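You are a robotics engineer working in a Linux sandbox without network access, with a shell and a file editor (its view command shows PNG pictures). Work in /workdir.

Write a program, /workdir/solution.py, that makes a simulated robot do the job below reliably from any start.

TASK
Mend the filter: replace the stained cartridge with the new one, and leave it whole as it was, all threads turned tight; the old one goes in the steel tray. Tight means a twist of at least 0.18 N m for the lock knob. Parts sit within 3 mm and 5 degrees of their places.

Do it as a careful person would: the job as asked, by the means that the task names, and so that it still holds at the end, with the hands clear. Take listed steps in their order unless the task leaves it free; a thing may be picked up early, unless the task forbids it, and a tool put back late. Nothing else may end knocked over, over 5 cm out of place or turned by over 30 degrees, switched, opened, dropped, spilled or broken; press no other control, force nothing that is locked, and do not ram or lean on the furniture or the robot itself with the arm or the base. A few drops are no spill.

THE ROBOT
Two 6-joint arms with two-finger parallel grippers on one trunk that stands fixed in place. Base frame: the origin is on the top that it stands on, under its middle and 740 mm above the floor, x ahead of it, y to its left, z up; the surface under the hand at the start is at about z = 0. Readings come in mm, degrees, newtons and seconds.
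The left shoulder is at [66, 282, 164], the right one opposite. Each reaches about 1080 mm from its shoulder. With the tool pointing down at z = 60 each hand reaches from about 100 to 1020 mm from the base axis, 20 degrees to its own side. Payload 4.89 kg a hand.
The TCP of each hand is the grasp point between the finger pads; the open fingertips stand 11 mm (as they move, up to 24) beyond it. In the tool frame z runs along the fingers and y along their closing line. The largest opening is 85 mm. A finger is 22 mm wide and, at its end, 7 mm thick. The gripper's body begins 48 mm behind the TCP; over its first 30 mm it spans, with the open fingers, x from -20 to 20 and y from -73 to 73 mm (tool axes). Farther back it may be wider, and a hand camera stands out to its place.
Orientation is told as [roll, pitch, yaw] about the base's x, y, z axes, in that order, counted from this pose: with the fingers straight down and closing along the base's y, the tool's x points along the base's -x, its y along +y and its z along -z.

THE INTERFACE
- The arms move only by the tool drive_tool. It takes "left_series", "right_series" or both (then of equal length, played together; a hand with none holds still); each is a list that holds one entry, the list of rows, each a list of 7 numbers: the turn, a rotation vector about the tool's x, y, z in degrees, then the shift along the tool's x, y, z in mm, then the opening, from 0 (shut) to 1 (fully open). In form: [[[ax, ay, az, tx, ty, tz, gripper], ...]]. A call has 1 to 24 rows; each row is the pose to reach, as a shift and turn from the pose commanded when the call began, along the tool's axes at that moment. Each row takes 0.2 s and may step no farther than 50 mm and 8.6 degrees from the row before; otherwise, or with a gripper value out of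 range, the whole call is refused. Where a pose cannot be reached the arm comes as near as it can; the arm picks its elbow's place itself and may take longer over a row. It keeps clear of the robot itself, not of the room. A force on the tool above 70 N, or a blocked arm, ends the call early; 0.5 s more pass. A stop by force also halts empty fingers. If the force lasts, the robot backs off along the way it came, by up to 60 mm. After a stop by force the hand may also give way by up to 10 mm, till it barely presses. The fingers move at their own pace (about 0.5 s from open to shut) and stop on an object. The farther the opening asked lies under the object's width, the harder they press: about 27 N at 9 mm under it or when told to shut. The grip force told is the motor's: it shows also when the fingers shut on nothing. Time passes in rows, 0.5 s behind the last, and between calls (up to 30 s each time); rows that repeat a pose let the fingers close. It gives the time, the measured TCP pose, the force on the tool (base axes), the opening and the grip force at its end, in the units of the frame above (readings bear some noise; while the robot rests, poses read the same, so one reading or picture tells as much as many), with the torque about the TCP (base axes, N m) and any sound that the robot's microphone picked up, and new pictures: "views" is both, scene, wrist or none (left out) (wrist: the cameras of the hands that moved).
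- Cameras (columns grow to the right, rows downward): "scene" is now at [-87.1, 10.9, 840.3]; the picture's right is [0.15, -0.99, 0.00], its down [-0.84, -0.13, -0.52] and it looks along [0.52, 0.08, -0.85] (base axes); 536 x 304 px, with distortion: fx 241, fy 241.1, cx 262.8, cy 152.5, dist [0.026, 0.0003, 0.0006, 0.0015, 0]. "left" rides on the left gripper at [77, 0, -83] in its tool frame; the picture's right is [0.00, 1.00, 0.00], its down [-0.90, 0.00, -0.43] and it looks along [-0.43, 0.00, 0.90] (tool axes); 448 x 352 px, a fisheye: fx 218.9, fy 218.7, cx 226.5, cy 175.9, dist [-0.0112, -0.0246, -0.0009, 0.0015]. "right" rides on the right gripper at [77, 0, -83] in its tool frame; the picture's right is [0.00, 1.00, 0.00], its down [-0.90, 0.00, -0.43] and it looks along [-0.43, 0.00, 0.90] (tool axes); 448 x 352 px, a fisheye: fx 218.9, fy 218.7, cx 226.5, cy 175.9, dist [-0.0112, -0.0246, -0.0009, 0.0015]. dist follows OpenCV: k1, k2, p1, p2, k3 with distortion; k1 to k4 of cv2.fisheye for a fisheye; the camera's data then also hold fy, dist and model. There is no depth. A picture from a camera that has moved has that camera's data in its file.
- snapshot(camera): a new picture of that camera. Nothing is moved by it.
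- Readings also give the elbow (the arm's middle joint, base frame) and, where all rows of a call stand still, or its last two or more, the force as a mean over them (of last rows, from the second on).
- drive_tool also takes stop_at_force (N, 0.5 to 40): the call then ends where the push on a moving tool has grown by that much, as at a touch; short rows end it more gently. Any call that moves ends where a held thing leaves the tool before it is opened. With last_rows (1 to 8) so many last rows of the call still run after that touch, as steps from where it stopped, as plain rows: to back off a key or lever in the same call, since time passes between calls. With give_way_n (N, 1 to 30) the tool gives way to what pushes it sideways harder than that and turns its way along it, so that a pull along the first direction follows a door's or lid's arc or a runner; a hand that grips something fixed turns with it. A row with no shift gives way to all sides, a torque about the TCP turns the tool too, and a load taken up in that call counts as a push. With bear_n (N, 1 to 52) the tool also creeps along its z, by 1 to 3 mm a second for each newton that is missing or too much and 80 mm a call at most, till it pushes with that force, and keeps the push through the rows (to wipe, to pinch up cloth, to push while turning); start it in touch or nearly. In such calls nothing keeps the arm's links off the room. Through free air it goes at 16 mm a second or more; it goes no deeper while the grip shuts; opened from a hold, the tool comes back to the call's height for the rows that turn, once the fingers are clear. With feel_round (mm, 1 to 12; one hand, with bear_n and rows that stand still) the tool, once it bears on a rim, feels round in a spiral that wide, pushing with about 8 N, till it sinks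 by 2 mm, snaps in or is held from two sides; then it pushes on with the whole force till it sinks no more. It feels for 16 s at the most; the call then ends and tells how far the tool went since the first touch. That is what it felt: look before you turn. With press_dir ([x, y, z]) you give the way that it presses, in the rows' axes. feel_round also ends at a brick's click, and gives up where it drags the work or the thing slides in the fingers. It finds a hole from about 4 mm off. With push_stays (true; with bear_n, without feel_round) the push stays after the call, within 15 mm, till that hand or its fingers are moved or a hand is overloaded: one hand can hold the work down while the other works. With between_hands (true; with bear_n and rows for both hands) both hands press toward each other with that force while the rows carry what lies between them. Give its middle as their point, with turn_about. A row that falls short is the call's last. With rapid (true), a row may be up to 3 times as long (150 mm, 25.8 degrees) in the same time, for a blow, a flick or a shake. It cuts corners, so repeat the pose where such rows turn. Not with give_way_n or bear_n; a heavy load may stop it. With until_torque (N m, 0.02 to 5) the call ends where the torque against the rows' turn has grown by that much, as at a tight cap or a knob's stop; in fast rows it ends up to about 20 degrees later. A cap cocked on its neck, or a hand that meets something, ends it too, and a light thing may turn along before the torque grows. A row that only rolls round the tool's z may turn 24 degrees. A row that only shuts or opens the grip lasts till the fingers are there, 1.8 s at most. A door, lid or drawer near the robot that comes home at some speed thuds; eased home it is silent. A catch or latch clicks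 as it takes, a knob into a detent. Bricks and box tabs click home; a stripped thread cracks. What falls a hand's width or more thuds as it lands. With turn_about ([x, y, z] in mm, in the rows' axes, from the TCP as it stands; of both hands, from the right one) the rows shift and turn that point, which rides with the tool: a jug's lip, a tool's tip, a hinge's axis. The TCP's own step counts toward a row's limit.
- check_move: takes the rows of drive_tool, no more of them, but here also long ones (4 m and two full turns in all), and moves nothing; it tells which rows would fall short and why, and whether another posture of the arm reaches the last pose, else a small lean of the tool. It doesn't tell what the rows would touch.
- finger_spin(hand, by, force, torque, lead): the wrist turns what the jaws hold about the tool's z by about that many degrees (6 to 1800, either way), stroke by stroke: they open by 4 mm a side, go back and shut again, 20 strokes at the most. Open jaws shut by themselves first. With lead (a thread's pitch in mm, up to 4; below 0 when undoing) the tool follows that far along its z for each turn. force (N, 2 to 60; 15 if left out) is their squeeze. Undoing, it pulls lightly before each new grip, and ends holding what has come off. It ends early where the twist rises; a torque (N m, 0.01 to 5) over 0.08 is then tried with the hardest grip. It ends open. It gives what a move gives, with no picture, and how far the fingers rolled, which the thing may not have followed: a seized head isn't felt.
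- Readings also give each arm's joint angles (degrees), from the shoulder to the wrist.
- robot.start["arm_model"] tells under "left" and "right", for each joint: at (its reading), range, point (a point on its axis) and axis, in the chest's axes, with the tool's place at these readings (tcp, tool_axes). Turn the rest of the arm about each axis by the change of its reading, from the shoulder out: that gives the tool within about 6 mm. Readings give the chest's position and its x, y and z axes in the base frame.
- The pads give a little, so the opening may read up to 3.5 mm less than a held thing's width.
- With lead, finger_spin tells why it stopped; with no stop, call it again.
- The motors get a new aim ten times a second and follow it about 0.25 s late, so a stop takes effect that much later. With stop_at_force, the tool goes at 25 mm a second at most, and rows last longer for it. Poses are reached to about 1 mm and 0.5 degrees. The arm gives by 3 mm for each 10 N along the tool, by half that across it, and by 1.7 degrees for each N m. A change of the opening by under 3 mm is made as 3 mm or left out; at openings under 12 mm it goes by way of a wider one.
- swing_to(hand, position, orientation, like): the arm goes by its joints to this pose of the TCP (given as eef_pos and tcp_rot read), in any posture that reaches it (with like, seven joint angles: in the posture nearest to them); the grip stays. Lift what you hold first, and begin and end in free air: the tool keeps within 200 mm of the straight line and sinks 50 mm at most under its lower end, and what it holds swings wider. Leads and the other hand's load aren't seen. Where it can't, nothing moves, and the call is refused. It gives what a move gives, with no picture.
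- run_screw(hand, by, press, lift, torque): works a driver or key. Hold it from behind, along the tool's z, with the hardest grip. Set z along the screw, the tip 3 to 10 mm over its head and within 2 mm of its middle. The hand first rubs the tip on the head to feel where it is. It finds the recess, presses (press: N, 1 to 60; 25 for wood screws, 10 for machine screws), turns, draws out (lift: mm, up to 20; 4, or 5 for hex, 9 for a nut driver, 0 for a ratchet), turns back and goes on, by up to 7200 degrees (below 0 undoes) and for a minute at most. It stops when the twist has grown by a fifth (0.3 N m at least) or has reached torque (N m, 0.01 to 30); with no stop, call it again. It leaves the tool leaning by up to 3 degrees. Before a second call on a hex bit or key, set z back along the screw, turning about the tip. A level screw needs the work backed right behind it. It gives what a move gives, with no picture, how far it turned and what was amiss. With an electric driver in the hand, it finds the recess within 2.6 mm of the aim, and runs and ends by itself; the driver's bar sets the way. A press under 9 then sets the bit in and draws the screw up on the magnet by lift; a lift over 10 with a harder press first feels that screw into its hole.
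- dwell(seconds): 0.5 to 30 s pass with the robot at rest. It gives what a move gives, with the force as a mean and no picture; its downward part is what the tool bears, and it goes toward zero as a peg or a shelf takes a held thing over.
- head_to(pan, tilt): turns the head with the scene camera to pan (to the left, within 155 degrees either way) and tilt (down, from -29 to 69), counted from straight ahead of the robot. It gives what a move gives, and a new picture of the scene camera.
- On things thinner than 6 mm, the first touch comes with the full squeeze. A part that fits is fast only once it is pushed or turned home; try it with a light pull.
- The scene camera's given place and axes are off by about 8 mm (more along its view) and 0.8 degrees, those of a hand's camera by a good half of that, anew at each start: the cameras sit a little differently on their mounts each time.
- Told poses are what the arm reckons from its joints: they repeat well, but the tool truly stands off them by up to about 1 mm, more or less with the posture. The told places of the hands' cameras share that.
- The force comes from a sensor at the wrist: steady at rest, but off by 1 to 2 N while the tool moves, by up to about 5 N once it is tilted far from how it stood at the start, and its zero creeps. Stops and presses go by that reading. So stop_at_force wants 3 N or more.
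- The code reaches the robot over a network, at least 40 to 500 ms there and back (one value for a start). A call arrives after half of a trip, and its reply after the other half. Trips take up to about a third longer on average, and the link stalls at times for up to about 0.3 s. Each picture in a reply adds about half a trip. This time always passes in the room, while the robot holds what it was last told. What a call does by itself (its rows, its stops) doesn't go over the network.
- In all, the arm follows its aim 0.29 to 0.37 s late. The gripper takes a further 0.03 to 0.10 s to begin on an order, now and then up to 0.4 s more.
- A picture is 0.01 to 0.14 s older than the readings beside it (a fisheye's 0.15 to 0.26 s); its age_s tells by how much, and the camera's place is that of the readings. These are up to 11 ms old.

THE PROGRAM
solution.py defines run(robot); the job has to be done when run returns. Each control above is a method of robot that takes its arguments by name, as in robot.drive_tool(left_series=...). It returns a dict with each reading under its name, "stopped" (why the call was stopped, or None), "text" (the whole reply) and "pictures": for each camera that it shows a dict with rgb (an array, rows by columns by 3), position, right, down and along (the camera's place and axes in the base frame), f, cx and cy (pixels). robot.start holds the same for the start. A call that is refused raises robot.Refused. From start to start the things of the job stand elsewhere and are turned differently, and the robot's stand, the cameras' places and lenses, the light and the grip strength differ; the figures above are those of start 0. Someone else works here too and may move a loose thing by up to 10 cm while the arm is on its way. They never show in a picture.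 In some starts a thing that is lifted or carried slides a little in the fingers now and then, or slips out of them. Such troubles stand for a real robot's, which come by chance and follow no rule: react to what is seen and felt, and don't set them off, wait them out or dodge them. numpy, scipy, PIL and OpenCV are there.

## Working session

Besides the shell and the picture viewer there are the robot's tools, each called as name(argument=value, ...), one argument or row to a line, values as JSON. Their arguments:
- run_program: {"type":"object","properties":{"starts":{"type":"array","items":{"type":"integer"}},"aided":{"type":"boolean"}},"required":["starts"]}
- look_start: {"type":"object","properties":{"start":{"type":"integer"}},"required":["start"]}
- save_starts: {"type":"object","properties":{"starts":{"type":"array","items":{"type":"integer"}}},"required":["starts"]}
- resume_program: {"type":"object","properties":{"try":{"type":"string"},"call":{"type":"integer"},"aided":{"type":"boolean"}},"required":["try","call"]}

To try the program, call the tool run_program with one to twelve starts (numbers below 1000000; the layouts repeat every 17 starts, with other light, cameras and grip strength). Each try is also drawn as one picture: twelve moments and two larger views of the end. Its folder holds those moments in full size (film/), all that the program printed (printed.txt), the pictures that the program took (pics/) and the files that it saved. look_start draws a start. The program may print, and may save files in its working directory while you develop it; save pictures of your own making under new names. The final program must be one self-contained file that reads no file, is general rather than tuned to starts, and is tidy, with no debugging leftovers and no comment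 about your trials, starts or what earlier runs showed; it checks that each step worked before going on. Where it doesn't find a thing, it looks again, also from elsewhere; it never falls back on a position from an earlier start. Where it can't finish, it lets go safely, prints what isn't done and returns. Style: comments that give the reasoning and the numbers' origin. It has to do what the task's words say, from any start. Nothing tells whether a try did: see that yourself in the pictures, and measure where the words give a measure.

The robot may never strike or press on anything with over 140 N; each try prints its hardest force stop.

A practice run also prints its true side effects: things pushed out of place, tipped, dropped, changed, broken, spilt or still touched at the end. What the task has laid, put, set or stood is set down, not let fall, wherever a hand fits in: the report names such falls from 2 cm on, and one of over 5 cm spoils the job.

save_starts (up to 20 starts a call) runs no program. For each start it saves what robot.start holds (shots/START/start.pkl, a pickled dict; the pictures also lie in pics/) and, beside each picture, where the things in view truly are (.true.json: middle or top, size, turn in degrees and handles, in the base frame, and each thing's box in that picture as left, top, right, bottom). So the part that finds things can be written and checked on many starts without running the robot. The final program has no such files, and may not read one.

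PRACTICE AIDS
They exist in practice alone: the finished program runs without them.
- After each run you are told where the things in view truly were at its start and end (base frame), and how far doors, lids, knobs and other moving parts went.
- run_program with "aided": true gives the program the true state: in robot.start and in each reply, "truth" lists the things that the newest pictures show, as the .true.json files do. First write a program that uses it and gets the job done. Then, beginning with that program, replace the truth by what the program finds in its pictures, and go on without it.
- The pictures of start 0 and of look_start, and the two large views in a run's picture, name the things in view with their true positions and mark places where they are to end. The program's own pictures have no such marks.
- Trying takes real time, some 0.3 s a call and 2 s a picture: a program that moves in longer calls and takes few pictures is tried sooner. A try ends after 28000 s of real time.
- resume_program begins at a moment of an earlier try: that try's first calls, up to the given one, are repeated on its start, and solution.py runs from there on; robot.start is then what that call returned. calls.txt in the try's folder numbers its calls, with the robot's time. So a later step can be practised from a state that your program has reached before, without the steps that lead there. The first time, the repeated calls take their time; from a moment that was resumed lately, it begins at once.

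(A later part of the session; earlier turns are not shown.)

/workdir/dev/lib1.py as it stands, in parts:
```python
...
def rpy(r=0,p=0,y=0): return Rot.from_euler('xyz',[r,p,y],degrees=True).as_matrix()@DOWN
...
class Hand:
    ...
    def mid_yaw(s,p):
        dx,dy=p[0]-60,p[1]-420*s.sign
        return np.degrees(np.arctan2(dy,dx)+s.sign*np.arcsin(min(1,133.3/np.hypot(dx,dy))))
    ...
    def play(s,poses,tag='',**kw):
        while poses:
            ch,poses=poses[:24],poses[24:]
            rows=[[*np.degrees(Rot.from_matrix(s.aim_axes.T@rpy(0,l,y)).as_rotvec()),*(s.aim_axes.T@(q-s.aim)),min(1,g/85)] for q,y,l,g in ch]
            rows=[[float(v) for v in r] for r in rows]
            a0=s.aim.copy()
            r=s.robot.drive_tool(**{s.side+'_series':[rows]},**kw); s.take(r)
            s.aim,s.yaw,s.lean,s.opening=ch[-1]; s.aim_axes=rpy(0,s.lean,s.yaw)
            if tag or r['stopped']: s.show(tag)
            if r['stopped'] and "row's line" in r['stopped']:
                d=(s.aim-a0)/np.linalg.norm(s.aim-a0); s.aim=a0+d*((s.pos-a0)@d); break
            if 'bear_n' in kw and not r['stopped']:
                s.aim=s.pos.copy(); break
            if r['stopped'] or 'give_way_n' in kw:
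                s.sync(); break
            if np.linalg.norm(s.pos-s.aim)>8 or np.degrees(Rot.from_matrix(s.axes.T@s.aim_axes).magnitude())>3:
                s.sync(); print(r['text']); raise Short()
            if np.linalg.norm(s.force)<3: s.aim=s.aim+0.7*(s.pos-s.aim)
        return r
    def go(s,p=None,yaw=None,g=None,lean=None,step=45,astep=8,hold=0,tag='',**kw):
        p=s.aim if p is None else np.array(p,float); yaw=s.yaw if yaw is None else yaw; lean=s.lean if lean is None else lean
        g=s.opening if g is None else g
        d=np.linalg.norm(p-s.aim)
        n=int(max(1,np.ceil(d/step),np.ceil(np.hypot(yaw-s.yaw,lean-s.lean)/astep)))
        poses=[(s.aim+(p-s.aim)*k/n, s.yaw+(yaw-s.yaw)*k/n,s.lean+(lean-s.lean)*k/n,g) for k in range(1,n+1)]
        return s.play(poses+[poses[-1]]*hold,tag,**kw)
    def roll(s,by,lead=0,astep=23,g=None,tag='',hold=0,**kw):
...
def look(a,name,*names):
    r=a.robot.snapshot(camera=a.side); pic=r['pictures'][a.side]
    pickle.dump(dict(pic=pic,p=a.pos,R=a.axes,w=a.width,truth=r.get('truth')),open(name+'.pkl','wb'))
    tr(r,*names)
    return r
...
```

resume_program(
  try="008_start0",
  call=134,
  aided=true,
)

```text
start 0: the program ran to its end; ended at 261 s after 61 calls; force stops 0; side effects: filter nut is still touched; picture: runs/009_start0/film.png
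truly, at the start (base frame, mm): new cartridge middle [388.0, -69.0, 38.0], turned 160.0 degrees; filter housing middle [355.0, 70.0, 87.0], turned -90.0 degrees; lock knob middle [355.0, 70.0, 159.0], turned -90.0 degrees; stained cartridge middle [355.0, 70.0, 70.0], turned -90.0 degrees; filter scrap top [415.0, 242.0, 4.0], turned -86.0 degrees; leaflet middle [600.0, 51.0, 133.0], turned -89.0 degrees; steel tray middle [415.0, 242.0, 14.0], turned -86.0 degrees; enamel dish middle [415.0, -305.0, 25.0], turned -90.0 degrees
truly, at the end (base frame, mm): new cartridge middle [355.0, 70.0, 70.0], turned 161.0 degrees; filter housing middle [355.0, 70.0, 87.0], turned -90.0 degrees; lock knob middle [355.0, 70.0, 166.0], turned -10.0 degrees; stained cartridge middle [416.0, 242.0, 42.0], turned -90.0 degrees; filter scrap top [415.0, 242.0, 4.0], turned -86.0 degrees; steel tray middle [415.0, 242.0, 14.0], turned -86.0 degrees; leaflet middle [600.0, 51.0, 133.0], turned -89.0 degrees; leaflet middle [614.0, -520.0, 133.0], turned -90.0 degrees; press frame middle [395.0, -520.0, 62.0], turned -90.0 degrees; enamel dish middle [415.0, -305.0, 25.0], turned -90.0 degrees; cucumber piece middle [306.0, -305.0, 21.0], turned -90.0 degrees; cucumber piece middle [244.0, -305.0, 21.0], turned -90.0 degrees; bamboo board middle [275.0, -305.0, 5.0], turned -90.0 degrees; yoke bar middle [260.0, -520.0, 8.0], turned -90.0 degrees
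, -0.1, 0.0] F=[0.0, -0.9, 0.5] Mz=0.01 w=30.0 ff=26.9  
over   t=214.5 p=[354.8, 70.5, 205.5] rot=[0.1, -0.1, 0.0] F=[-0.6, -0.5, 0.2] Mz=0.01 w=30.0 ff=26.6  
   TRUE sealing collar [355.0, 71.0, 185.0] -90.0 0 [176.0, 194.0]
in     t=218.5 p=[355.2, 70.0, 137.7] rot=[0.1, -0.1, 0.0] F=[-1.0, -1.1, 1.2] Mz=-0.01 w=30.0 ff=26.9 TOUCH 
   TRUE sealing collar [355.0, 70.0, 118.0] -90.0 0 [108.0, 127.0]
push   t=219.9 p=[355.2, 70.0, 137.7] rot=[0.1, -0.1, 0.0] F=[-0.8, -1.0, 1.6] Mz=-0.01 w=30.0 ff=26.9 TOUCH 
   TRUE sealing collar [355.0, 70.0, 118.0] -90.0 0 [108.0, 127.0]
   TRUE new cartridge [355.0, 70.0, 70.0] 161.0 0 [32.0, 107.0]
push   t=221.5 p=[355.2, 69.9, 137.7] rot=[0.1, -0.1, 0.0] F=[-0.5, -0.9, 1.5] Mz=-0.01 w=30.0 ff=26.2 TOUCH 
   TRUE sealing collar [355.0, 70.0, 118.0] -90.0 0 [108.0, 127.0]
   TRUE new cartridge [355.0, 70.0, 70.0] 161.0 0 [32.0, 107.0]
push   t=223.1 p=[355.2, 69.9, 137.7] rot=[0.1, -0.1, 0.0] F=[-0.8, -1.0, 1.7] Mz=0.0 w=30.0 ff=26.7 TOUCH 
   TRUE sealing collar [355.0, 70.0, 118.0] -90.0 0 [108.0, 127.0]
   TRUE new cartridge [355.0, 70.0, 70.0] 161.0 0 [32.0, 107.0]
push   t=224.7 p=[355.1, 70.2, 137.7] rot=[0.1, -0.1, 0.0] F=[-0.5, -1.4, 1.6] Mz=-0.01 w=30.0 ff=27.4 TOUCH 
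   TRUE sealing collar [355.0, 70.0, 118.0] -90.0 0 [108.0, 127.0]
   TRUE new cartridge [355.0, 70.0, 70.0] 161.0 0 [32.0, 107.0]
open   t=226.0 p=[354.9, 70.9, 137.6] rot=[0.1, -0.1, 0.0] F=[-0.9, -1.0, 1.1] Mz=-0.01 w=54.8 ff=0.0  
   TRUE sealing collar [355.0, 70.0, 118.0] -90.0 0 [109.0, 127.0]
grip   t=232.2 p=[241.1, 170.3, 133.3] rot=[0.1, -0.1, 0.0] F=[-0.7, -0.9, 0.6] Mz=0.02 w=42.2 ff=26.4  
over   t=236.5 p=[354.6, 70.3, 314.9] rot=[0.1, -0.1, 0.0] F=[-0.8, -0.5, -0.4] Mz=0.01 w=42.2 ff=26.5  
   TRUE filter housing [354.0, 70.0, 244.0] -90.0 0 [181.0, 307.0]
in     t=244.0 p=[355.2, 70.0, 157.4] rot=[0.1, -0.1, 0.0] F=[-0.9, -0.1, 2.0] Mz=0.0 w=42.2 ff=26.2 TOUCH 
   TRUE filter housing [355.0, 70.0, 87.0] -90.0 0 [24.0, 150.0]
   TRUE filter housing [355.0, 70.0, 87.0] -90.0 0 [24.0, 150.0]
grip   t=252.5 p=[250.4, -59.4, 26.3] rot=[0.1, -0.1, 0.0] F=[-0.8, -0.4, 1.0] Mz=0.01 w=33.7 ff=26.8  
over   t=258.5 p=[355.0, 70.1, 205.9] rot=[-0.2, -0.1, 127.0] F=[-0.8, -0.9, 0.0] Mz=-0.01 w=33.7 ff=26.4  
   TRUE lock knob [355.0, 70.0, 189.0] -9.0 2 [179.0, 199.0]
in     t=260.6 p=[354.8, 70.0, 182.5] rot=[-0.2, -0.2, 127.0] F=[-1.4, -1.0, 1.5] Mz=0.01 w=33.3 ff=26.5 TOUCH 
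   TRUE lock knob [355.0, 70.0, 166.0] -10.0 0 [157.0, 175.0]
```

```bash
cd /workdir; head -12 runs/009_start0/printed.txt | cut -c1-250;  tail -3 runs/009_start0/calls.txt
```

```text
   TRUE new cartridge [388.0, -69.0, 38.0] 160.0 0 [0.0, 75.0]
grip   t=189.7 p=[388.2, -68.4, 86.4] rot=[-0.1, 0.1, 0.0] F=[-0.6, -0.7, 1.1] Mz=0.02 w=53.3 ff=26.9  
   TRUE new cartridge [388.0, -68.0, 38.0] 161.0 0 [0.0, 75.0]
over   t=192.9 p=[354.3, 69.3, 262.1] rot=[0.1, -0.1, 0.0] F=[-0.8, -0.8, -0.1] Mz=0.0 w=53.3 ff=26.6  
over   t=193.9 p=[355.1, 70.2, 261.7] rot=[0.2, 0.0, 0.0] F=[-0.7, -0.9, -0.2] Mz=0.01 w=53.3 ff=26.9  
   TRUE new cartridge [355.0, 71.0, 213.0] 161.0 0 [175.0, 251.0]
in     t=196.7 p=[355.3, 69.9, 215.1] rot=[0.2, 0.0, 0.0] F=[-0.7, -0.3, 0.5] Mz=0.0 w=53.3 ff=26.9  
   TRUE new cartridge [355.0, 70.0, 166.0] 161.0 0 [129.0, 204.0]
in     t=201.8 p=[355.8, 69.9, 118.3] rot=[0.1, -0.1, 0.0] F=[-0.7, -1.2, 2.0] Mz=0.01 w=52.9 ff=26.4 TOUCH 
   TRUE new cartridge [355.0, 70.0, 70.0] 161.0 0 [32.0, 107.0]
   TRUE new cartridge [355.0, 70.0, 70.0] 161.0 0 [32.0, 107.0]
grip   t=210.5 p=[221.2, 9.3, 29.2] rot=[0.1, -0.1, 0.0] F=[0.0, -0.9, 0.5] Mz=0.01 w=30.0 ff=26.9  
193 258.6 s snapshot
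194 260.6 s drive_tool
195 260.8 s snapshot
```

```bash
cd /workdir; cat dev/lib1.py > solution.py; cat >> solution.py <<'EOF'
def run(robot):
    a=Hand(robot,'left'); X,Y=355,70
    N='new cartridge';C='sealing collar';H='filter housing';K='lock knob'
    m=a.mid_yaw([X,Y]); print(a.yaw,m)
    a.go(a.aim-[0,0,1.0],tag='press')
    for i in range(10):
        r=a.roll(m-160-a.yaw,lead=1.25,until_torque=0.1,tag='screw'); look(a,f'f{i}',K)
        if r['stopped']: print(r['text']); break
        if i==0:
            z=a.aim.copy(); a.go(z+[0,0,2.5],tag='pull'); a.go(z)
        a.go(g=46); a.roll(m+160-a.yaw); a.go(g=0,tag='grip')
    a.go(g=46); a.roll(m+100-a.yaw); a.go(g=0,tag='grip')
    for k in range(10):
        a.roll(-3,tag='tight',hold=2); print(a.moment, a.yaw)
        if abs(a.moment[2])>0.3: break
    look(a,'g',K)
    a.go(g=60); a.go([X,Y,250])
EOF
```

```text
(no output)
```

resume_program(
  try="009_start0",
  call=194,
  aided=true,
)

```text
start 0: the program crashed; ended at 329 s after 36 calls; force stops 0; side effects: none; picture: runs/010_start0/film.png
truly, at the start (base frame, mm): new cartridge middle [388.0, -69.0, 38.0], turned 160.0 degrees; filter housing middle [355.0, 70.0, 87.0], turned -90.0 degrees; lock knob middle [355.0, 70.0, 159.0], turned -90.0 degrees; stained cartridge middle [355.0, 70.0, 70.0], turned -90.0 degrees; filter scrap top [415.0, 242.0, 4.0], turned -86.0 degrees; leaflet middle [600.0, 51.0, 133.0], turned -89.0 degrees; steel tray middle [415.0, 242.0, 14.0], turned -86.0 degrees; enamel dish middle [415.0, -305.0, 25.0], turned -90.0 degrees
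truly, at the end (base frame, mm): new cartridge middle [355.0, 70.0, 70.0], turned 161.0 degrees; filter housing middle [355.0, 70.0, 87.0], turned -90.0 degrees; lock knob middle [355.0, 70.0, 159.0], turned -12.0 degrees; stained cartridge middle [416.0, 242.0, 42.0], turned -90.0 degrees; filter scrap top [415.0, 242.0, 4.0], turned -86.0 degrees; steel tray middle [415.0, 242.0, 14.0], turned -86.0 degrees; leaflet middle [600.0, 51.0, 133.0], turned -89.0 degrees; leaflet middle [614.0, -520.0, 133.0], turned -90.0 degrees; press frame middle [395.0, -520.0, 62.0], turned -90.0 degrees; enamel dish middle [415.0, -305.0, 25.0], turned -90.0 degrees; cucumber piece middle [306.0, -305.0, 21.0], turned -90.0 degrees; bamboo board middle [275.0, -305.0, 5.0], turned -90.0 degrees; cucumber piece middle [244.0, -305.0, 21.0], turned -90.0 degrees; yoke bar middle [260.0, -520.0, 8.0], turned -90.0 degrees
w=32.6 ff=25.7 stopped in row 13 (left hand): the torque grew by the amount asked; the commanded pose is now the measured one 
   TRUE lock knob [355.0, 70.0, 159.0] -13.0 0 [150.0, 168.0]
t: 328.0
left_eef_pos: [355.1, 70.1, 174.1]
left_tcp_rot: [-0.1, -0.1, -123.1]
left_contact_force: [-0.1, 0.5, 0.4]
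left_moment: [0.03, -0.02, -0.07]
left_grip_width: 32.6
left_finger_force: 25.7
left_joint angles: [32.8, -1.9, 0.0, 118.0, 116.1, 89.9, -90.3]
left_elbow: [44.0, 422.0, 589.1]
right_eef_pos: [399.5, -419.8, 400.4]
right_tcp_rot: [0.1, 0.1, 0.1]
right_contact_force: [-0.1, -0.3, -0.1]
right_moment: [0.06, -0.02, -0.01]
right_grip_width: 85.1
right_finger_force: 0.0
right_joint angles: [-23.2, -23.5, 0.0, 100.4, 76.8, 90.0, -23.3]
right_elbow: [-92.9, -346.9, 553.9]
left joints allow a turn about the tool's z of: [80.0, -260.0]
chest position: [-0.0, 0.1, 164.0]
chest axes: [[1.0, 0.0, 0.0], [0.0, 1.0, 0.0], [0.0, 0.0, 1.0]]
head pan, tilt: [8.6, 58.6]
stopped in row 13 (left hand): the torque grew by the amount asked; the commanded pose is now the measured one
t: 329.1
left_eef_pos: [355.1, 70.0, 174.1]
left_tcp_rot: [-0.1, -0.1, -119.2]
left_contact_force: [-0.4, -0.7, 0.0]
left_moment: [0.11, -0.04, 0.01]
left_grip_width: 46.2
left_finger_force: 0.0
left_joint angles: [32.8, -1.9, 0.0, 118.0, 116.1, 89.9, -86.4]
left_elbow: [44.0, 422.0, 589.1]
right_eef_pos: [399.5, -419.8, 400.4]
right_tcp_rot: [0.1, 0.1, 0.1]
right_contact_force: [0.0, -0.3, -0.1]
right_moment: [0.06, -0.01, -0.01]
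right_grip_width: 85.1
right_finger_force: 0.1
right_joint angles: [-23.2, -23.5, 0.0, 100.4, 76.8, 90.0, -23.3]
right_elbow: [-92.9, -346.9, 553.9]
left joints allow a turn about the tool's z of: [80.0, -260.0]
chest position: [-0.0, 0.1, 164.0]
chest axes: [[1.0, 0.0, 0.0], [0.0, 1.0, 0.0], [0.0, 0.0, 1.0]]
head pan, tilt: [8.6, 58.6]
Traceback (most recent call last):
  File "solution.py", line 87, in run
    a.go(g=46); a.roll(m+100-a.yaw); a.go(g=0,tag='grip')
    ~~~~^^^^^^
  File "solution.py", line 51, in go
    return s.play(poses+[poses[-1]]*hold,tag,**kw)
           ~~~~~~^^^^^^^^^^^^^^^^^^^^^^^^^^^^^^^^^
  File "solution.py", line 42, in play
    s.sync(); print(r['text']); raise Short()
                                ^^^^^^^^^^^^^
<run_path>.Short
```

```bash
cd /workdir; grep -v '^left_[^m]\|^right\|^chest\|^head' runs/010_start0/printed.txt | cut -c1-330; grep -n "" runs/009_start0/calls.txt | sed -n '156,166p'
```

```text
127.0 -32.94324701058214
press  t=261.6 p=[354.7, 70.2, 182.5] rot=[-0.1, 0.1, 127.0] F=[-4.5, -0.4, 3.5] Mz=0.02 w=33.3 ff=26.8  
screw  t=265.2 p=[354.8, 70.0, 181.5] rot=[0.0, -0.2, 167.1] F=[-4.3, -0.4, 4.3] Mz=0.04 w=33.3 ff=27.2  
   TRUE lock knob [355.0, 70.0, 165.0] 30.0 0 [156.0, 174.0]
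pull   t=266.3 p=[354.8, 70.0, 181.5] rot=[0.0, -0.2, 167.0] F=[-3.1, -2.3, -1.6] Mz=0.0 w=33.3 ff=27.3  
grip   t=273.6 p=[355.3, 69.9, 180.6] rot=[0.0, 0.1, 127.1] F=[-2.4, -1.7, 1.2] Mz=0.0 w=33.7 ff=26.8  
screw  t=277.1 p=[355.3, 69.8, 179.3] rot=[0.0, 0.0, 167.5] F=[-0.4, -0.1, 0.6] Mz=0.03 w=33.7 ff=27.1  
   TRUE lock knob [355.0, 70.0, 164.0] 70.0 0 [155.0, 173.0]
grip   t=283.8 p=[355.2, 69.8, 179.3] rot=[0.1, 0.2, 127.3] F=[-0.6, -0.4, 0.2] Mz=-0.01 w=34.0 ff=26.3  
screw  t=287.3 p=[355.0, 69.9, 178.3] rot=[0.0, -0.1, 167.2] F=[-0.3, -1.0, 0.6] Mz=0.03 w=34.0 ff=26.6  
   TRUE lock knob [355.0, 70.0, 163.0] 110.0 0 [154.0, 172.0]
grip   t=293.6 p=[354.9, 69.9, 178.2] rot=[0.0, 0.2, 127.2] F=[-1.1, -0.1, 0.5] Mz=0.03 w=34.0 ff=26.7  
screw  t=297.2 p=[355.1, 69.9, 177.1] rot=[0.0, -0.1, 167.2] F=[-1.1, 0.2, 0.5] Mz=0.03 w=34.0 ff=26.7  
   TRUE lock knob [355.0, 70.0, 162.0] 150.0 0 [153.0, 171.0]
grip   t=303.2 p=[355.0, 69.8, 177.0] rot=[-0.1, 0.1, 127.2] F=[-0.6, -1.1, 0.8] Mz=0.02 w=33.7 ff=27.0  
screw  t=306.8 p=[355.3, 69.9, 176.0] rot=[0.0, -0.1, 167.2] F=[-0.3, -1.4, 0.3] Mz=0.03 w=33.7 ff=27.6  
   TRUE lock knob [355.0, 70.0, 161.0] -170.0 0 [152.0, 170.0]
grip   t=313.5 p=[355.2, 69.8, 175.8] rot=[0.1, 0.2, 127.3] F=[-0.6, -0.7, 0.0] Mz=0.0 w=33.7 ff=26.1  
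screw  t=317.4 p=[355.2, 69.8, 174.6] rot=[0.0, -0.1, 167.3] F=[-1.4, -0.6, 0.4] Mz=0.04 w=33.3 ff=27.0  
   TRUE lock knob [355.0, 70.0, 160.0] -129.0 0 [151.0, 169.0]
grip   t=324.1 p=[355.1, 69.8, 174.9] rot=[0.1, 0.3, 127.3] F=[-0.8, 0.4, 0.8] Mz=0.01 w=32.9 ff=26.4  
screw  t=328.0 p=[355.1, 70.1, 174.1] rot=[-0.1, -0.1, -123.1] F=[-0.1, 0.5, 0.4] Mz=-0.07 w=32.6 ff=25.7 stopped in row 13 (left hand): the torque grew by the amount asked; the commanded pose is now the measured one 
   TRUE lock knob [355.0, 70.0, 159.0] -13.0 0 [150.0, 168.0]
t: 328.0
left_moment: [0.03, -0.02, -0.07]
left joints allow a turn about the tool's z of: [80.0, -260.0]
stopped in row 13 (left hand): the torque grew by the amount asked; the commanded pose is now the measured one
t: 329.1
left_moment: [0.11, -0.04, 0.01]
left joints allow a turn about the tool's z of: [80.0, -260.0]
Traceback (most recent call last):
  File "solution.py", line 87, in run
    a.go(g=46); a.roll(m+100-a.yaw); a.go(g=0,tag='grip')
    ~~~~^^^^^^
  File "solution.py", line 51, in go
    return s.play(poses+[poses[-1]]*hold,tag,**kw)
           ~~~~~~^^^^^^^^^^^^^^^^^^^^^^^^^^^^^^^^^
  File "solution.py", line 42, in play
    s.sync(); print(r['text']); raise Short()
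                                ^^^^^^^^^^^^^
<run_path>.Short
156:156 212.0 s drive_tool
157:157 213.6 s drive_tool
158:158 214.5 s drive_tool
159:159 214.6 s snapshot
160:160 218.5 s drive_tool
161:161 218.6 s snapshot
162:162 219.9 s drive_tool
163:163 220.0 s snapshot
164:164 221.5 s drive_tool
165:165 221.6 s snapshot
166:166 223.1 s drive_tool
```

```bash
cd /workdir; tail -6 runs/010_start0/calls.txt; cat dev/lib1.py > solution.py; cat >> solution.py <<'EOF'
def run(robot):
    a=Hand(robot,'left'); X,Y=355,70
    N='new cartridge';C='sealing collar';H='filter housing';K='lock knob'
    m=a.mid_yaw([X,Y]); print(a.yaw,m)
    a.roll(-200,lead=1.25,tag='pre')
    for k in range(30):
        r=a.roll(-6,lead=1.25,hold=3); print(round(a.yaw,1),r['left_tcp_rot'][2],a.moment[2],a.width,r.get('heard'),[l for l in r['text'].split('\n') if 'mean' in l and 'left' in l])
        if abs(a.moment[2])>0.62 or a.q[6]<-165: break
    look(a,'g',K)
    a.go(g=60); a.go([X,Y,250])
EOF
```

```text
225 318.7 s drive_tool
226 322.3 s drive_tool
227 324.1 s drive_tool
228 328.0 s drive_tool
229 328.1 s snapshot
230 329.1 s drive_tool
```

resume_program(
  try="010_start0",
  call=227,
  aided=true,
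)

```text
start 0: the program ran to its end; ended at 351 s after 18 calls; force stops 0; side effects: none; picture: runs/011_start0/film.png
truly, at the start (base frame, mm): new cartridge middle [388.0, -69.0, 38.0], turned 160.0 degrees; filter housing middle [355.0, 70.0, 87.0], turned -90.0 degrees; lock knob middle [355.0, 70.0, 159.0], turned -90.0 degrees; stained cartridge middle [355.0, 70.0, 70.0], turned -90.0 degrees; filter scrap top [415.0, 242.0, 4.0], turned -86.0 degrees; leaflet middle [600.0, 51.0, 133.0], turned -89.0 degrees; steel tray middle [415.0, 242.0, 14.0], turned -86.0 degrees; enamel dish middle [415.0, -305.0, 25.0], turned -90.0 degrees
truly, at the end (base frame, mm): new cartridge middle [355.0, 70.0, 70.0], turned 161.0 degrees; filter housing middle [355.0, 70.0, 87.0], turned -90.0 degrees; lock knob middle [355.0, 70.0, 159.0], turned -46.0 degrees; stained cartridge middle [416.0, 242.0, 42.0], turned -90.0 degrees; filter scrap top [415.0, 242.0, 4.0], turned -86.0 degrees; leaflet middle [600.0, 51.0, 133.0], turned -89.0 degrees; steel tray middle [415.0, 242.0, 14.0], turned -86.0 degrees; leaflet middle [614.0, -520.0, 133.0], turned -90.0 degrees; press frame middle [395.0, -520.0, 62.0], turned -90.0 degrees; enamel dish middle [415.0, -305.0, 25.0], turned -90.0 degrees; cucumber piece middle [306.0, -305.0, 21.0], turned -90.0 degrees; cucumber piece middle [244.0, -305.0, 21.0], turned -90.0 degrees; yoke bar middle [260.0, -520.0, 8.0], turned -90.0 degrees; bamboo board middle [275.0, -305.0, 5.0], turned -90.0 degrees
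127.3 -32.94324701058214
pre    t=326.8 p=[355.0, 70.2, 174.2] rot=[-0.1, -0.2, -72.8] F=[-0.8, 0.8, 0.3] Mz=0.04 w=32.9 ff=26.3  
-78.7 -78.6 0.01 32.9 None ['left_mean force: [-0.13, -0.18, 0.4]']
-84.7 -84.8 0.0 32.9 None ['left_mean force: [-0.35, -0.46, 0.25]']
-90.7 -90.6 0.01 32.9 None ['left_mean force: [-0.39, -0.27, 0.42]']
-96.7 -96.9 0.02 32.9 None ['left_mean force: [-0.38, 0.17, 0.51]']
-102.7 -102.6 0.0 32.9 None ['left_mean force: [-0.3, -0.22, 0.39]']
-108.7 -108.7 0.01 32.9 None ['left_mean force: [-0.46, -0.01, 0.91]']
-114.7 -114.6 0.05 32.9 None ['left_mean force: [-0.1, -0.26, 0.25]']
-120.7 -120.4 0.07 32.9 None ['left_mean force: [-0.57, -0.42, -0.16]']
-126.7 -126.6 0.16 32.9 None ['left_mean force: [-0.06, -0.75, 0.32]']
-132.7 -132.5 0.21 32.6 None ['left_mean force: [-0.1, -0.38, 0.03]']
-138.7 -138.4 0.26 32.6 None ['left_mean force: [-0.34, -0.66, 1.14]']
-144.7 -144.1 0.35 32.6 None ['left_mean force: [-0.42, -0.35, 0.84]']
-150.7 -150.2 0.42 32.6 None ['left_mean force: [-0.48, -0.8, 0.83]']
-156.7 -155.9 0.64 32.6 None ['left_mean force: [-0.45, -1.04, 0.74]']
   TRUE lock knob [355.0, 70.0, 159.0] -46.0 0 [150.0, 168.0]
```

```bash
cd /workdir; cat dev/lib1.py > solution.py; cat >> solution.py <<'EOF'
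def run(robot):
    a=Hand(robot,'left'); X,Y=355,70
    N='new cartridge';C='sealing collar';H='filter housing';K='lock knob'
    for k in range(12):
        r=a.go(a.aim-[0,0,1.0],hold=3,tag='push')
        if a.force[2]>34: break
    look(a,'g',C,N)
    a.go(a.pos+[0,0,0],tag='relax')
    for k in range(4):
        r=a.go(a.aim+[0,0,1.0],hold=3,tag='pull')
    look(a,'g',C,N)
EOF
sed -i 's/if np.linalg.norm(s.pos-s.aim)>8 or/if np.linalg.norm(s.pos-s.aim)>18 or/' solution.py
```

```text
(no output)
```

resume_program(
  try="009_start0",
  call=160,
  aided=true,
)

```text
start 0: the program ran to its end; ended at 245 s after 19 calls; force stops 0; side effects: filter collar is still touched; picture: runs/012_start0/film.png
truly, at the start (base frame, mm): new cartridge middle [388.0, -69.0, 38.0], turned 160.0 degrees; filter housing middle [355.0, 70.0, 87.0], turned -90.0 degrees; lock knob middle [355.0, 70.0, 159.0], turned -90.0 degrees; stained cartridge middle [355.0, 70.0, 70.0], turned -90.0 degrees; filter scrap top [415.0, 242.0, 4.0], turned -86.0 degrees; leaflet middle [600.0, 51.0, 133.0], turned -89.0 degrees; steel tray middle [415.0, 242.0, 14.0], turned -86.0 degrees; enamel dish middle [415.0, -305.0, 25.0], turned -90.0 degrees
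truly, at the end (base frame, mm): new cartridge middle [355.0, 70.0, 70.0], turned 161.0 degrees; filter housing middle [241.0, 170.0, 63.0], turned -90.0 degrees; sealing collar middle [355.0, 70.0, 116.0], turned -77.0 degrees; lock knob middle [250.0, -60.0, 9.0], turned -136.0 degrees; stained cartridge middle [416.0, 242.0, 42.0], turned -90.0 degrees; filter scrap top [415.0, 242.0, 4.0], turned -86.0 degrees; steel tray middle [415.0, 242.0, 14.0], turned -86.0 degrees; leaflet middle [600.0, 51.0, 133.0], turned -89.0 degrees; leaflet middle [614.0, -520.0, 133.0], turned -90.0 degrees; cucumber piece middle [306.0, -305.0, 21.0], turned -90.0 degrees; enamel dish middle [415.0, -305.0, 25.0], turned -90.0 degrees; press frame middle [395.0, -520.0, 62.0], turned -90.0 degrees; bamboo board middle [275.0, -305.0, 5.0], turned -90.0 degrees; cucumber piece middle [244.0, -305.0, 21.0], turned -90.0 degrees; yoke bar middle [260.0, -520.0, 8.0], turned -90.0 degrees
push   t=220.1 p=[355.0, 70.0, 137.2] rot=[0.1, -0.1, 0.0] F=[-1.1, -0.8, 3.3] Mz=0.0 w=29.6 ff=25.3  
push   t=221.6 p=[355.1, 69.9, 137.2] rot=[0.1, -0.1, 0.0] F=[-1.7, -0.5, 5.8] Mz=0.0 w=29.6 ff=25.5  
push   t=223.2 p=[355.1, 69.8, 137.2] rot=[0.1, -0.1, 0.0] F=[-2.0, -0.2, 8.5] Mz=0.0 w=29.6 ff=25.4  
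push   t=224.7 p=[355.1, 69.7, 137.1] rot=[0.1, -0.1, 0.0] F=[-2.6, 0.5, 11.0] Mz=0.0 w=29.6 ff=25.3  
push   t=226.3 p=[355.1, 69.7, 137.1] rot=[0.1, -0.1, 0.0] F=[-3.7, 1.3, 13.5] Mz=0.0 w=29.6 ff=25.5  
push   t=227.8 p=[355.1, 69.6, 137.0] rot=[0.1, -0.2, 0.0] F=[-4.1, 1.1, 15.9] Mz=0.0 w=29.6 ff=25.6  
push   t=229.4 p=[355.3, 69.5, 136.5] rot=[0.1, -0.2, 0.0] F=[-3.5, 1.6, 16.6] Mz=-0.03 w=29.2 ff=25.4  
push   t=230.9 p=[355.4, 69.5, 136.1] rot=[0.1, -0.2, 0.0] F=[-4.2, 1.9, 18.4] Mz=-0.01 w=29.2 ff=25.9  
push   t=232.5 p=[354.9, 69.7, 135.0] rot=[0.1, -0.1, -0.1] F=[-5.0, 2.4, 18.9] Mz=-0.03 w=29.2 ff=25.0  ['heard: snap']
push   t=234.1 p=[354.9, 69.7, 135.0] rot=[0.1, -0.1, -0.1] F=[-5.1, 2.3, 21.8] Mz=-0.04 w=29.2 ff=24.8  
push   t=235.6 p=[354.9, 69.7, 135.0] rot=[0.1, -0.2, -0.1] F=[-5.5, 2.8, 24.8] Mz=-0.03 w=29.2 ff=25.2  
push   t=237.2 p=[354.9, 69.7, 135.0] rot=[0.0, -0.2, 0.0] F=[-6.3, 3.0, 27.2] Mz=-0.03 w=29.2 ff=25.4  
   TRUE sealing collar [355.0, 70.0, 116.0] -78.0 0 [107.0, 125.0]
   TRUE new cartridge [355.0, 70.0, 70.0] 161.0 0 [32.0, 107.0]
relax  t=238.3 p=[354.9, 69.8, 135.0] rot=[0.1, -0.1, 0.0] F=[-0.3, -1.0, 1.9] Mz=-0.03 w=29.2 ff=25.1  
pull   t=239.8 p=[355.0, 69.8, 135.0] rot=[0.1, -0.1, 0.0] F=[-0.3, -1.0, -2.1] Mz=-0.03 w=29.2 ff=24.3  
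pull   t=241.4 p=[355.0, 69.8, 135.0] rot=[0.1, -0.1, -0.1] F=[-0.2, -0.9, -5.4] Mz=-0.03 w=29.2 ff=25.3  
pull   t=242.9 p=[355.0, 69.8, 135.0] rot=[0.1, -0.1, 0.0] F=[-0.1, -0.7, -8.7] Mz=-0.03 w=29.2 ff=24.8  
pull   t=244.5 p=[355.0, 69.8, 135.1] rot=[0.1, -0.1, 0.0] F=[0.1, -0.9, -12.2] Mz=-0.02 w=29.2 ff=25.1  
   TRUE sealing collar [355.0, 70.0, 116.0] -77.0 0 [107.0, 125.0]
   TRUE new cartridge [355.0, 70.0, 70.0] 161.0 0 [32.0, 107.0]
```

```bash
cd /workdir; cat dev/lib1.py > solution.py; cat >> solution.py <<'EOF'
def chk(a,pts):
    rows=[[*np.degrees(Rot.from_matrix(a.aim_axes.T@rpy(0,l,y)).as_rotvec()),*(a.aim_axes.T@(np.array(q,float)-a.aim)),1.0] for q,y,l in pts]
    rows=[[float(v) for v in r] for r in rows]
    r=a.robot.check_move(**{a.side+'_series':[rows]})
    return r
def run(robot):
    a=Hand(robot,'left'); b=Hand(robot,'right')
    r=chk(a,[([300,420,300],0,0),([300,420,86],0,0)]); print(r)
    for rr in (150,160,175,190,205,220,240):
        for z in (26,86,270):
          for dy in (0,90,-90):
            p=[60+rr,420,z]; m=a.mid_yaw(p)
            r=chk(a,[([360,420,300],0,0),([p[0],p[1],300],m+dy,0),(p,m+dy,0)]); print(rr,z,dy,r['text'].replace('\n',' | ')[:330])
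    r=chk(b,[([350,300,250],60,0),([218,384,200],60,0),([218,384,86],60,0)]); print(r['text'])
    a.go([400,700,380],60)
    r=chk(b,[([350,300,250],60,0),([218,384,200],60,0),([218,384,86],60,0)]); print(r['text'])
EOF
```

```text
(no output)
```

run_program(
  starts=[5],
  aided=true,
)

```text
start 5: the program ran to its end; ended at 7 s after 67 calls; force stops 0; side effects: none; picture: runs/013_start5/film.png
truly, at the start (base frame, mm): new cartridge middle [218.0, 384.0, 38.0], turned -166.0 degrees; filter housing middle [305.0, 520.0, 87.0], turned -90.0 degrees; lock knob middle [305.0, 520.0, 159.0], turned -90.0 degrees; stained cartridge middle [305.0, 520.0, 70.0], turned -90.0 degrees; filter scrap top [227.0, 688.0, 4.0], turned -106.0 degrees; leaflet middle [528.0, 583.0, 133.0], turned -81.0 degrees; leaflet middle [564.0, -70.0, 133.0], turned -90.0 degrees; enamel dish middle [365.0, 145.0, 25.0], turned -90.0 degrees; press frame middle [345.0, -70.0, 62.0], turned -90.0 degrees; cucumber piece middle [256.0, 145.0, 21.0], turned -90.0 degrees
truly, at the end (base frame, mm): new cartridge middle [218.0, 384.0, 38.0], turned -166.0 degrees; filter housing middle [305.0, 520.0, 87.0], turned -90.0 degrees; lock knob middle [305.0, 520.0, 159.0], turned -90.0 degrees; stained cartridge middle [305.0, 520.0, 70.0], turned -90.0 degrees; filter scrap top [227.0, 688.0, 4.0], turned -106.0 degrees; leaflet middle [564.0, -70.0, 133.0], turned -90.0 degrees; leaflet middle [528.0, 583.0, 133.0], turned -81.0 degrees; enamel dish middle [365.0, 145.0, 25.0], turned -90.0 degrees; steel tray middle [227.0, 688.0, 14.0], turned -106.0 degrees; press frame middle [345.0, -70.0, 62.0], turned -90.0 degrees; cucumber piece middle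 [256.0, 145.0, 21.0], turned -90.0 degrees
 row is in reach
205 270 -90 every row is in reach
220 26 0 left hand would fall short: row 3 (row 3: the arm would meet the robot's body; short by 73.0 mm and 0.0 degrees; no clear posture reaches the last pose from here; it does with the tool turned by [-9.0, 12.0, 0.0] degrees about the base axes)
220 26 90 left hand would fall short: row 3 (row 3: the arm would meet the robot's body; short by 33.0 mm and 0.0 degrees; no clear posture reaches the last pose from here; it does with the tool turned by [9.0, -12.0, 0.0] degrees about the base axes)
220 26 -90 left hand would fall short: row 3 (row 3: the arm would meet the robot's body; short by 33.0 mm and 0.0 degrees; no clear posture reaches the last pose from here; it does with the tool turned by [-9.0, 12.0, 0.0] degrees about the base axes)
220 86 0 left hand would fall short: row 3 (row 3: the arm would meet the robot's body; short by 13.0 mm and 0.0 degrees; no clear posture reaches the last pose from here; it does with the tool turned by [-9.0, 12.0, 0.0] degrees about the base axes)
220 86 90 every row is in reach
220 86 -90 every row is in reach
220 270 0 every row is in reach
220 270 90 every row is in reach
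220 270 -90 every row is in reach
240 26 0 left hand would fall short: row 3 (row 3: the arm would meet the robot's body; short by 13.0 mm and 0.0 degrees; no clear posture reaches the last pose from here; it does with the tool turned by [-15.0, 3.0, 0.0] degrees about the base axes)
240 26 90 left hand would fall short: row 3 (row 3: the arm would meet the robot's body; short by 13.0 mm and 0.0 degrees; no clear posture reaches the last pose from here; it does with the tool turned by [8.0, -12.0, 0.0] degrees about the base axes)
240 26 -90 left hand would fall short: row 3 (row 3: the arm would meet the robot's body; short by 13.0 mm and 0.0 degrees; no clear posture reaches the last pose from here; it does with the tool turned by [-8.0, 12.0, 0.0] degrees about the base axes)
240 86 0 every row is in reach
240 86 90 every row is in reach
240 86 -90 every row is in reach
240 270 0 every row is in reach
240 270 90 every row is in reach
240 270 -90 every row is in reach
right hand would fall short: row 3 (row 3: the arm would meet the other arm; short by 109.0 mm and 0.0 degrees; no clear posture reaches the last pose from here)
right hand would fall short: row 2, 3 (row 2: the arm would meet the other arm; short by 107.0 mm and 0.0 degrees; no clear posture reaches the last pose from here)
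```

```bash
cd /workdir; head -1 runs/013_start5/printed.txt; grep -v ' 90 \| -90 ' runs/013_start5/printed.txt | tail -n +2 | cut -c1-300; grep ' 90 \| -90 ' runs/013_start5/printed.txt | cut -c1-90
```

```text
{'stopped': None, 'text': 'every row is in reach', 'every row is in reach': '', 'truth': [{'name': 'new cartridge', 'centre': [218.0, 384.0, 38.0], 'size': [54.0, 54.0, 75.0], 'yaw': -166.0, 'tilt': 0, 'foot_top_z': [0.0, 75.0]}, {'name': 'filter housing', 'centre': [305.0, 520.0, 87.0], 'size': [78.0, 78.0, 126.0], 'yaw': -90.0, 'tilt': 0, 'foot_top_z': [24.0, 150.0]}, {'name': 'lock knob', 'centre': [305.0, 520.0, 159.0], 'size': [34.0, 32.0, 18.0], 'yaw': -90.0, 'tilt': 0, 'foot_top_z': [150.0, 168.0]}, {'name': 'stained cartridge', 'centre': [305.0, 520.0, 70.0], 'size': [54.0, 54.0, 75.0], 'yaw': -90.0, 'tilt': 0, 'foot_top_z': [32.0, 107.0]}, {'name': 'filter scrap', 'top': [227.0, 688.0, 4.0], 'size': [124.0, 124.0], 'yaw': -106.0}, {'name': 'leaflet', 'centre': [528.0, 583.0, 133.0], 'size': [420.0, 193.0, 265.0], 'yaw': -81.0, 'tilt': 0, 'foot_top_z': [0.0, 265.0]}, {'name': 'leaflet', 'centre': [564.0, -70.0, 133.0], 'size': [420.0, 193.0, 265.0], 'yaw': -90.0, 'tilt': 0, 'foot_top_z': [0.0, 265.0]}, {'name': 'enamel dish', 'centre': [365.0, 145.0, 25.0], 'size': [130.0, 85.0, 50.0], 'yaw': -90.0, 'tilt': 0, 'foot_top_z': [0.0, 50.0]}, {'name': 'press frame', 'centre': [345.0, -70.0, 62.0], 'size': [224.0, 130.0, 124.0], 'yaw': -90.0, 'tilt': 0, 'foot_top_z': [0.0, 124.0]}, {'name': 'cucumber piece', 'centre': [256.0, 145.0, 21.0], 'size': [100.0, 30.0, 30.0], 'yaw': -90.0, 'tilt': 0, 'foot_top_z': [6.0, 36.0]}], 'pictures': {}}
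150 26 0 left hand would fall short: row 2, 3 (row 2: the arm would meet the robot's body; short by 45.0 mm and 19.0 degrees; no clear posture reaches the last pose from here)
150 86 0 left hand would fall short: row 2, 3 (row 2: the arm would meet the robot's body; short by 45.0 mm and 19.0 degrees; no clear posture reaches the last pose from here; it does with the tool turned by [-9.0, 29.0, 0.0] degrees about the base axes)
150 270 0 left hand would fall short: row 2, 3 (row 2: the arm would meet the robot's body; short by 45.0 mm and 19.0 degrees; no clear posture reaches the last pose from here; it does with the tool turned by [-14.0, -5.0, 0.0] degrees about the base axes)
160 26 0 left hand would fall short: row 2, 3 (row 2: the arm would meet the robot's body; short by 35.0 mm and 14.0 degrees; no clear posture reaches the last pose from here; it does with the tool turned by [-6.0, 29.0, 0.0] degrees about the base axes)
160 86 0 left hand would fall short: row 2, 3 (row 2: the arm would meet the robot's body; short by 35.0 mm and 14.0 degrees; no clear posture reaches the last pose from here; it does with the tool turned by [-6.0, 29.0, 0.0] degrees about the base axes)
160 270 0 left hand would fall short: row 2, 3 (row 2: the arm would meet the robot's body; short by 35.0 mm and 14.0 degrees; no clear posture reaches the last pose from here; it does with the tool turned by [-15.0, -3.0, 0.0] degrees about the base axes)
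175 26 0 left hand would fall short: row 2, 3 (row 2: the arm would meet the robot's body; short by 20.0 mm and 8.0 degrees; no clear posture reaches the last pose from here; it does with the tool turned by [-2.0, 30.0, 0.0] degrees about the base axes)
175 86 0 left hand would fall short: row 2, 3 (row 2: the arm would meet the robot's body; short by 20.0 mm and 8.0 degrees; no clear posture reaches the last pose from here; it does with the tool turned by [-23.0, 19.0, 0.0] degrees about the base axes)
175 270 0 left hand would fall short: row 2, 3 (row 2: the arm would meet the robot's body; short by 20.0 mm and 8.0 degrees; no clear posture reaches the last pose from here; it does with the tool turned by [-11.0, 10.0, 0.0] degrees about the base axes)
190 26 0 left hand would fall short: row 2, 3 (row 2: the arm would meet the robot's body; short by 5.0 mm and 2.0 degrees; no clear posture reaches the last pose from here; it does with the tool turned by [0.0, 15.0, 0.0] degrees about the base axes)
190 86 0 left hand would fall short: row 2, 3 (row 2: the arm would meet the robot's body; short by 5.0 mm and 2.0 degrees; no clear posture reaches the last pose from here; it does with the tool turned by [0.0, 15.0, 0.0] degrees about the base axes)
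190 270 0 left hand would fall short: row 2, 3 (row 2: the arm would meet the robot's body; short by 5.0 mm and 2.0 degrees; no clear posture reaches the last pose from here; it does with the tool turned by [-15.0, 0.0, 0.0] degrees about the base axes)
205 26 0 left hand would fall short: row 3 (row 3: the arm would meet the robot's body; short by 107.0 mm and 0.0 degrees; no clear posture reaches the last pose from here; it does with the tool turned by [-10.0, 11.0, 0.0] degrees about the base axes)
205 86 0 left hand would fall short: row 3 (row 3: the arm would meet the robot's body; short by 47.0 mm and 0.0 degrees; no clear posture reaches the last pose from here; it does with the tool turned by [-10.0, 11.0, 0.0] degrees about the base axes)
205 270 0 every row is in reach
220 26 0 left hand would fall short: row 3 (row 3: the arm would meet the robot's body; short by 73.0 mm and 0.0 degrees; no clear posture reaches the last pose from here; it does with the tool turned by [-9.0, 12.0, 0.0] degrees about the base axes)
220 86 0 left hand would fall short: row 3 (row 3: the arm would meet the robot's body; short by 13.0 mm and 0.0 degrees; no clear posture reaches the last pose from here; it does with the tool turned by [-9.0, 12.0, 0.0] degrees about the base axes)
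220 270 0 every row is in reach
240 26 0 left hand would fall short: row 3 (row 3: the arm would meet the robot's body; short by 13.0 mm and 0.0 degrees; no clear posture reaches the last pose from here; it does with the tool turned by [-15.0, 3.0, 0.0] degrees about the base axes)
240 86 0 every row is in reach
240 270 0 every row is in reach
right hand would fall short: row 3 (row 3: the arm would meet the other arm; short by 109.0 mm and 0.0 degrees; no clear posture reaches the last pose from here)
right hand would fall short: row 2, 3 (row 2: the arm would meet the other arm; short by 107.0 mm and 0.0 degrees; no clear posture reaches the last pose from here)
150 26 90 left hand would fall short: row 2, 3 (row 2: the arm would meet the robot's body
150 26 -90 left hand would fall short: row 2, 3 (row 2: the arm would meet the robot's bod
150 86 90 left hand would fall short: row 2, 3 (row 2: the arm would meet the robot's body
150 86 -90 left hand would fall short: row 2, 3 (row 2: the arm would meet the robot's bod
150 270 90 left hand would fall short: row 2, 3 (row 2: the arm would meet the robot's bod
150 270 -90 left hand would fall short: row 2, 3 (row 2: the arm would meet the robot's bo
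160 26 90 left hand would fall short: row 2, 3 (row 2: the arm would meet the robot's body
160 26 -90 left hand would fall short: row 2, 3 (row 2: the arm would meet the robot's bod
160 86 90 left hand would fall short: row 2, 3 (row 2: the arm would meet the robot's body
160 86 -90 left hand would fall short: row 2, 3 (row 2: the arm would meet the robot's bod
160 270 90 left hand would fall short: row 2, 3 (row 2: the arm would meet the robot's bod
160 270 -90 left hand would fall short: row 2, 3 (row 2: the arm would meet the robot's bo
175 26 90 left hand would fall short: row 2, 3 (row 2: the arm would meet the robot's body
175 26 -90 left hand would fall short: row 2, 3 (row 2: the arm would meet the robot's bod
175 86 90 left hand would fall short: row 2, 3 (row 2: the arm would meet the robot's body
175 86 -90 left hand would fall short: row 2, 3 (row 2: the arm would meet the robot's bod
175 270 90 left hand would fall short: row 2, 3 (row 2: the arm would meet the robot's bod
175 270 -90 left hand would fall short: row 2, 3 (row 2: the arm would meet the robot's bo
190 26 90 left hand would fall short: row 2, 3 (row 2: the arm would meet the robot's body
190 26 -90 left hand would fall short: row 2, 3 (row 2: the arm would meet the robot's bod
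190 86 90 left hand would fall short: row 2, 3 (row 2: the arm would meet the robot's body
190 86 -90 left hand would fall short: row 2, 3 (row 2: the arm would meet the robot's bod
190 270 90 left hand would fall short: row 2, 3 (row 2: the arm would meet the robot's bod
190 270 -90 left hand would fall short: row 2, 3 (row 2: the arm would meet the robot's bo
205 26 90 left hand would fall short: row 3 (row 3: the arm would meet the robot's body; s
205 26 -90 left hand would fall short: row 3 (row 3: the arm would meet the robot's body; 
205 86 90 left hand would fall short: row 3 (row 3: the arm would meet the robot's body; s
205 86 -90 left hand would fall short: row 3 (row 3: the arm would meet the robot's body; 
205 270 90 every row is in reach
205 270 -90 every row is in reach
220 26 90 left hand would fall short: row 3 (row 3: the arm would meet the robot's body; s
220 26 -90 left hand would fall short: row 3 (row 3: the arm would meet the robot's body; 
220 86 90 every row is in reach
220 86 -90 every row is in reach
220 270 90 every row is in reach
220 270 -90 every row is in reach
240 26 90 left hand would fall short: row 3 (row 3: the arm would meet the robot's body; s
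240 26 -90 left hand would fall short: row 3 (row 3: the arm would meet the robot's body; 
240 86 90 every row is in reach
240 86 -90 every row is in reach
240 270 90 every row is in reach
240 270 -90 every row is in reach
```

```bash
cd /workdir; cat > dev/cam.py <<'EOF'
import numpy as np, cv2, pickle, json
from PIL import Image
def proj(pic,P):
    A=np.array([pic['right'],pic['down'],pic['along']]); q=(np.asarray(P,float)-pic['position'])@A.T
    r=np.hypot(q[...,0],q[...,1])+1e-9; k=pic['dist']
    if pic['model']=='fisheye':
        t=np.arctan2(r,q[...,2]); s=t*(1+k[0]*t**2+k[1]*t**4+k[2]*t**6+k[3]*t**8)/r
    else:
        t=r/q[...,2]; s=(1+k[0]*t**2+k[1]*t**4)/q[...,2]
    return np.stack([pic['f']*q[...,0]*s+pic['cx'],pic['fy']*q[...,1]*s+pic['cy']],-1)
def ortho(pic,c,z,half,res):
    g=np.arange(-half,half+res/2,res); X,Y=np.meshgrid(c[0]-g,c[1]-g,indexing='ij')
    uv=proj(pic,np.stack([X,Y,np.full_like(X,z)],-1)).astype(np.float32)
    return cv2.remap(pic['rgb'],uv[...,0],uv[...,1],cv2.INTER_CUBIC)
def load(f): return pickle.load(open(f,'rb'))['pic']
def ring(c,r,z,n=72):
    a=np.linspace(0,2*np.pi,n); return np.stack([c[0]+r*np.cos(a),c[1]+r*np.sin(a),np.full(n,z)],-1)
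def overlay(pic,curves,sc=3,crop=None):
    im=cv2.resize(pic['rgb'],None,fx=sc,fy=sc,interpolation=cv2.INTER_CUBIC).copy()
    for P in curves:
        uv=(proj(pic,P)+0.5)*sc-0.5
        cv2.polylines(im,[np.round(uv*16).astype(np.int32)],False,(255,0,0),1,cv2.LINE_AA,4)
    if crop is not None:
        c,h=crop; u,v=(proj(pic,c)*sc).astype(int); im=cv2.copyMakeBorder(im,h,h,h,h,cv2.BORDER_CONSTANT)[v:v+2*h,u:u+2*h]
    return im[::-1,::-1]
EOF
cat > /tmp/t.py <<'EOF'
import sys; sys.path.insert(0,'dev')
from cam import *
c=(355,70)
sp=np.array([[430,70,20],[430,70,120],[430,50,140],[430,-20,140],[430,-35,125],[430,-35,110]],float)
cur=[ring(c,17,168),ring(c,17,150),ring(c,21,150),ring(c,21,132),ring(c,39,130),ring(c,39,120),ring(c,62,0),ring(c,62,20),sp]
ims=[overlay(load(f'runs/002_start0/{n}.pkl'),cur,3,([390,40,100],330)) for n in ['leaf0','leaf1','top0','top1','side0','side1']]
Image.fromarray(np.vstack([np.hstack(ims[:3]),np.hstack(ims[3:])])).save('/tmp/a.png')
EOF
python3 /tmp/t.py
```

```text
(no output)
```

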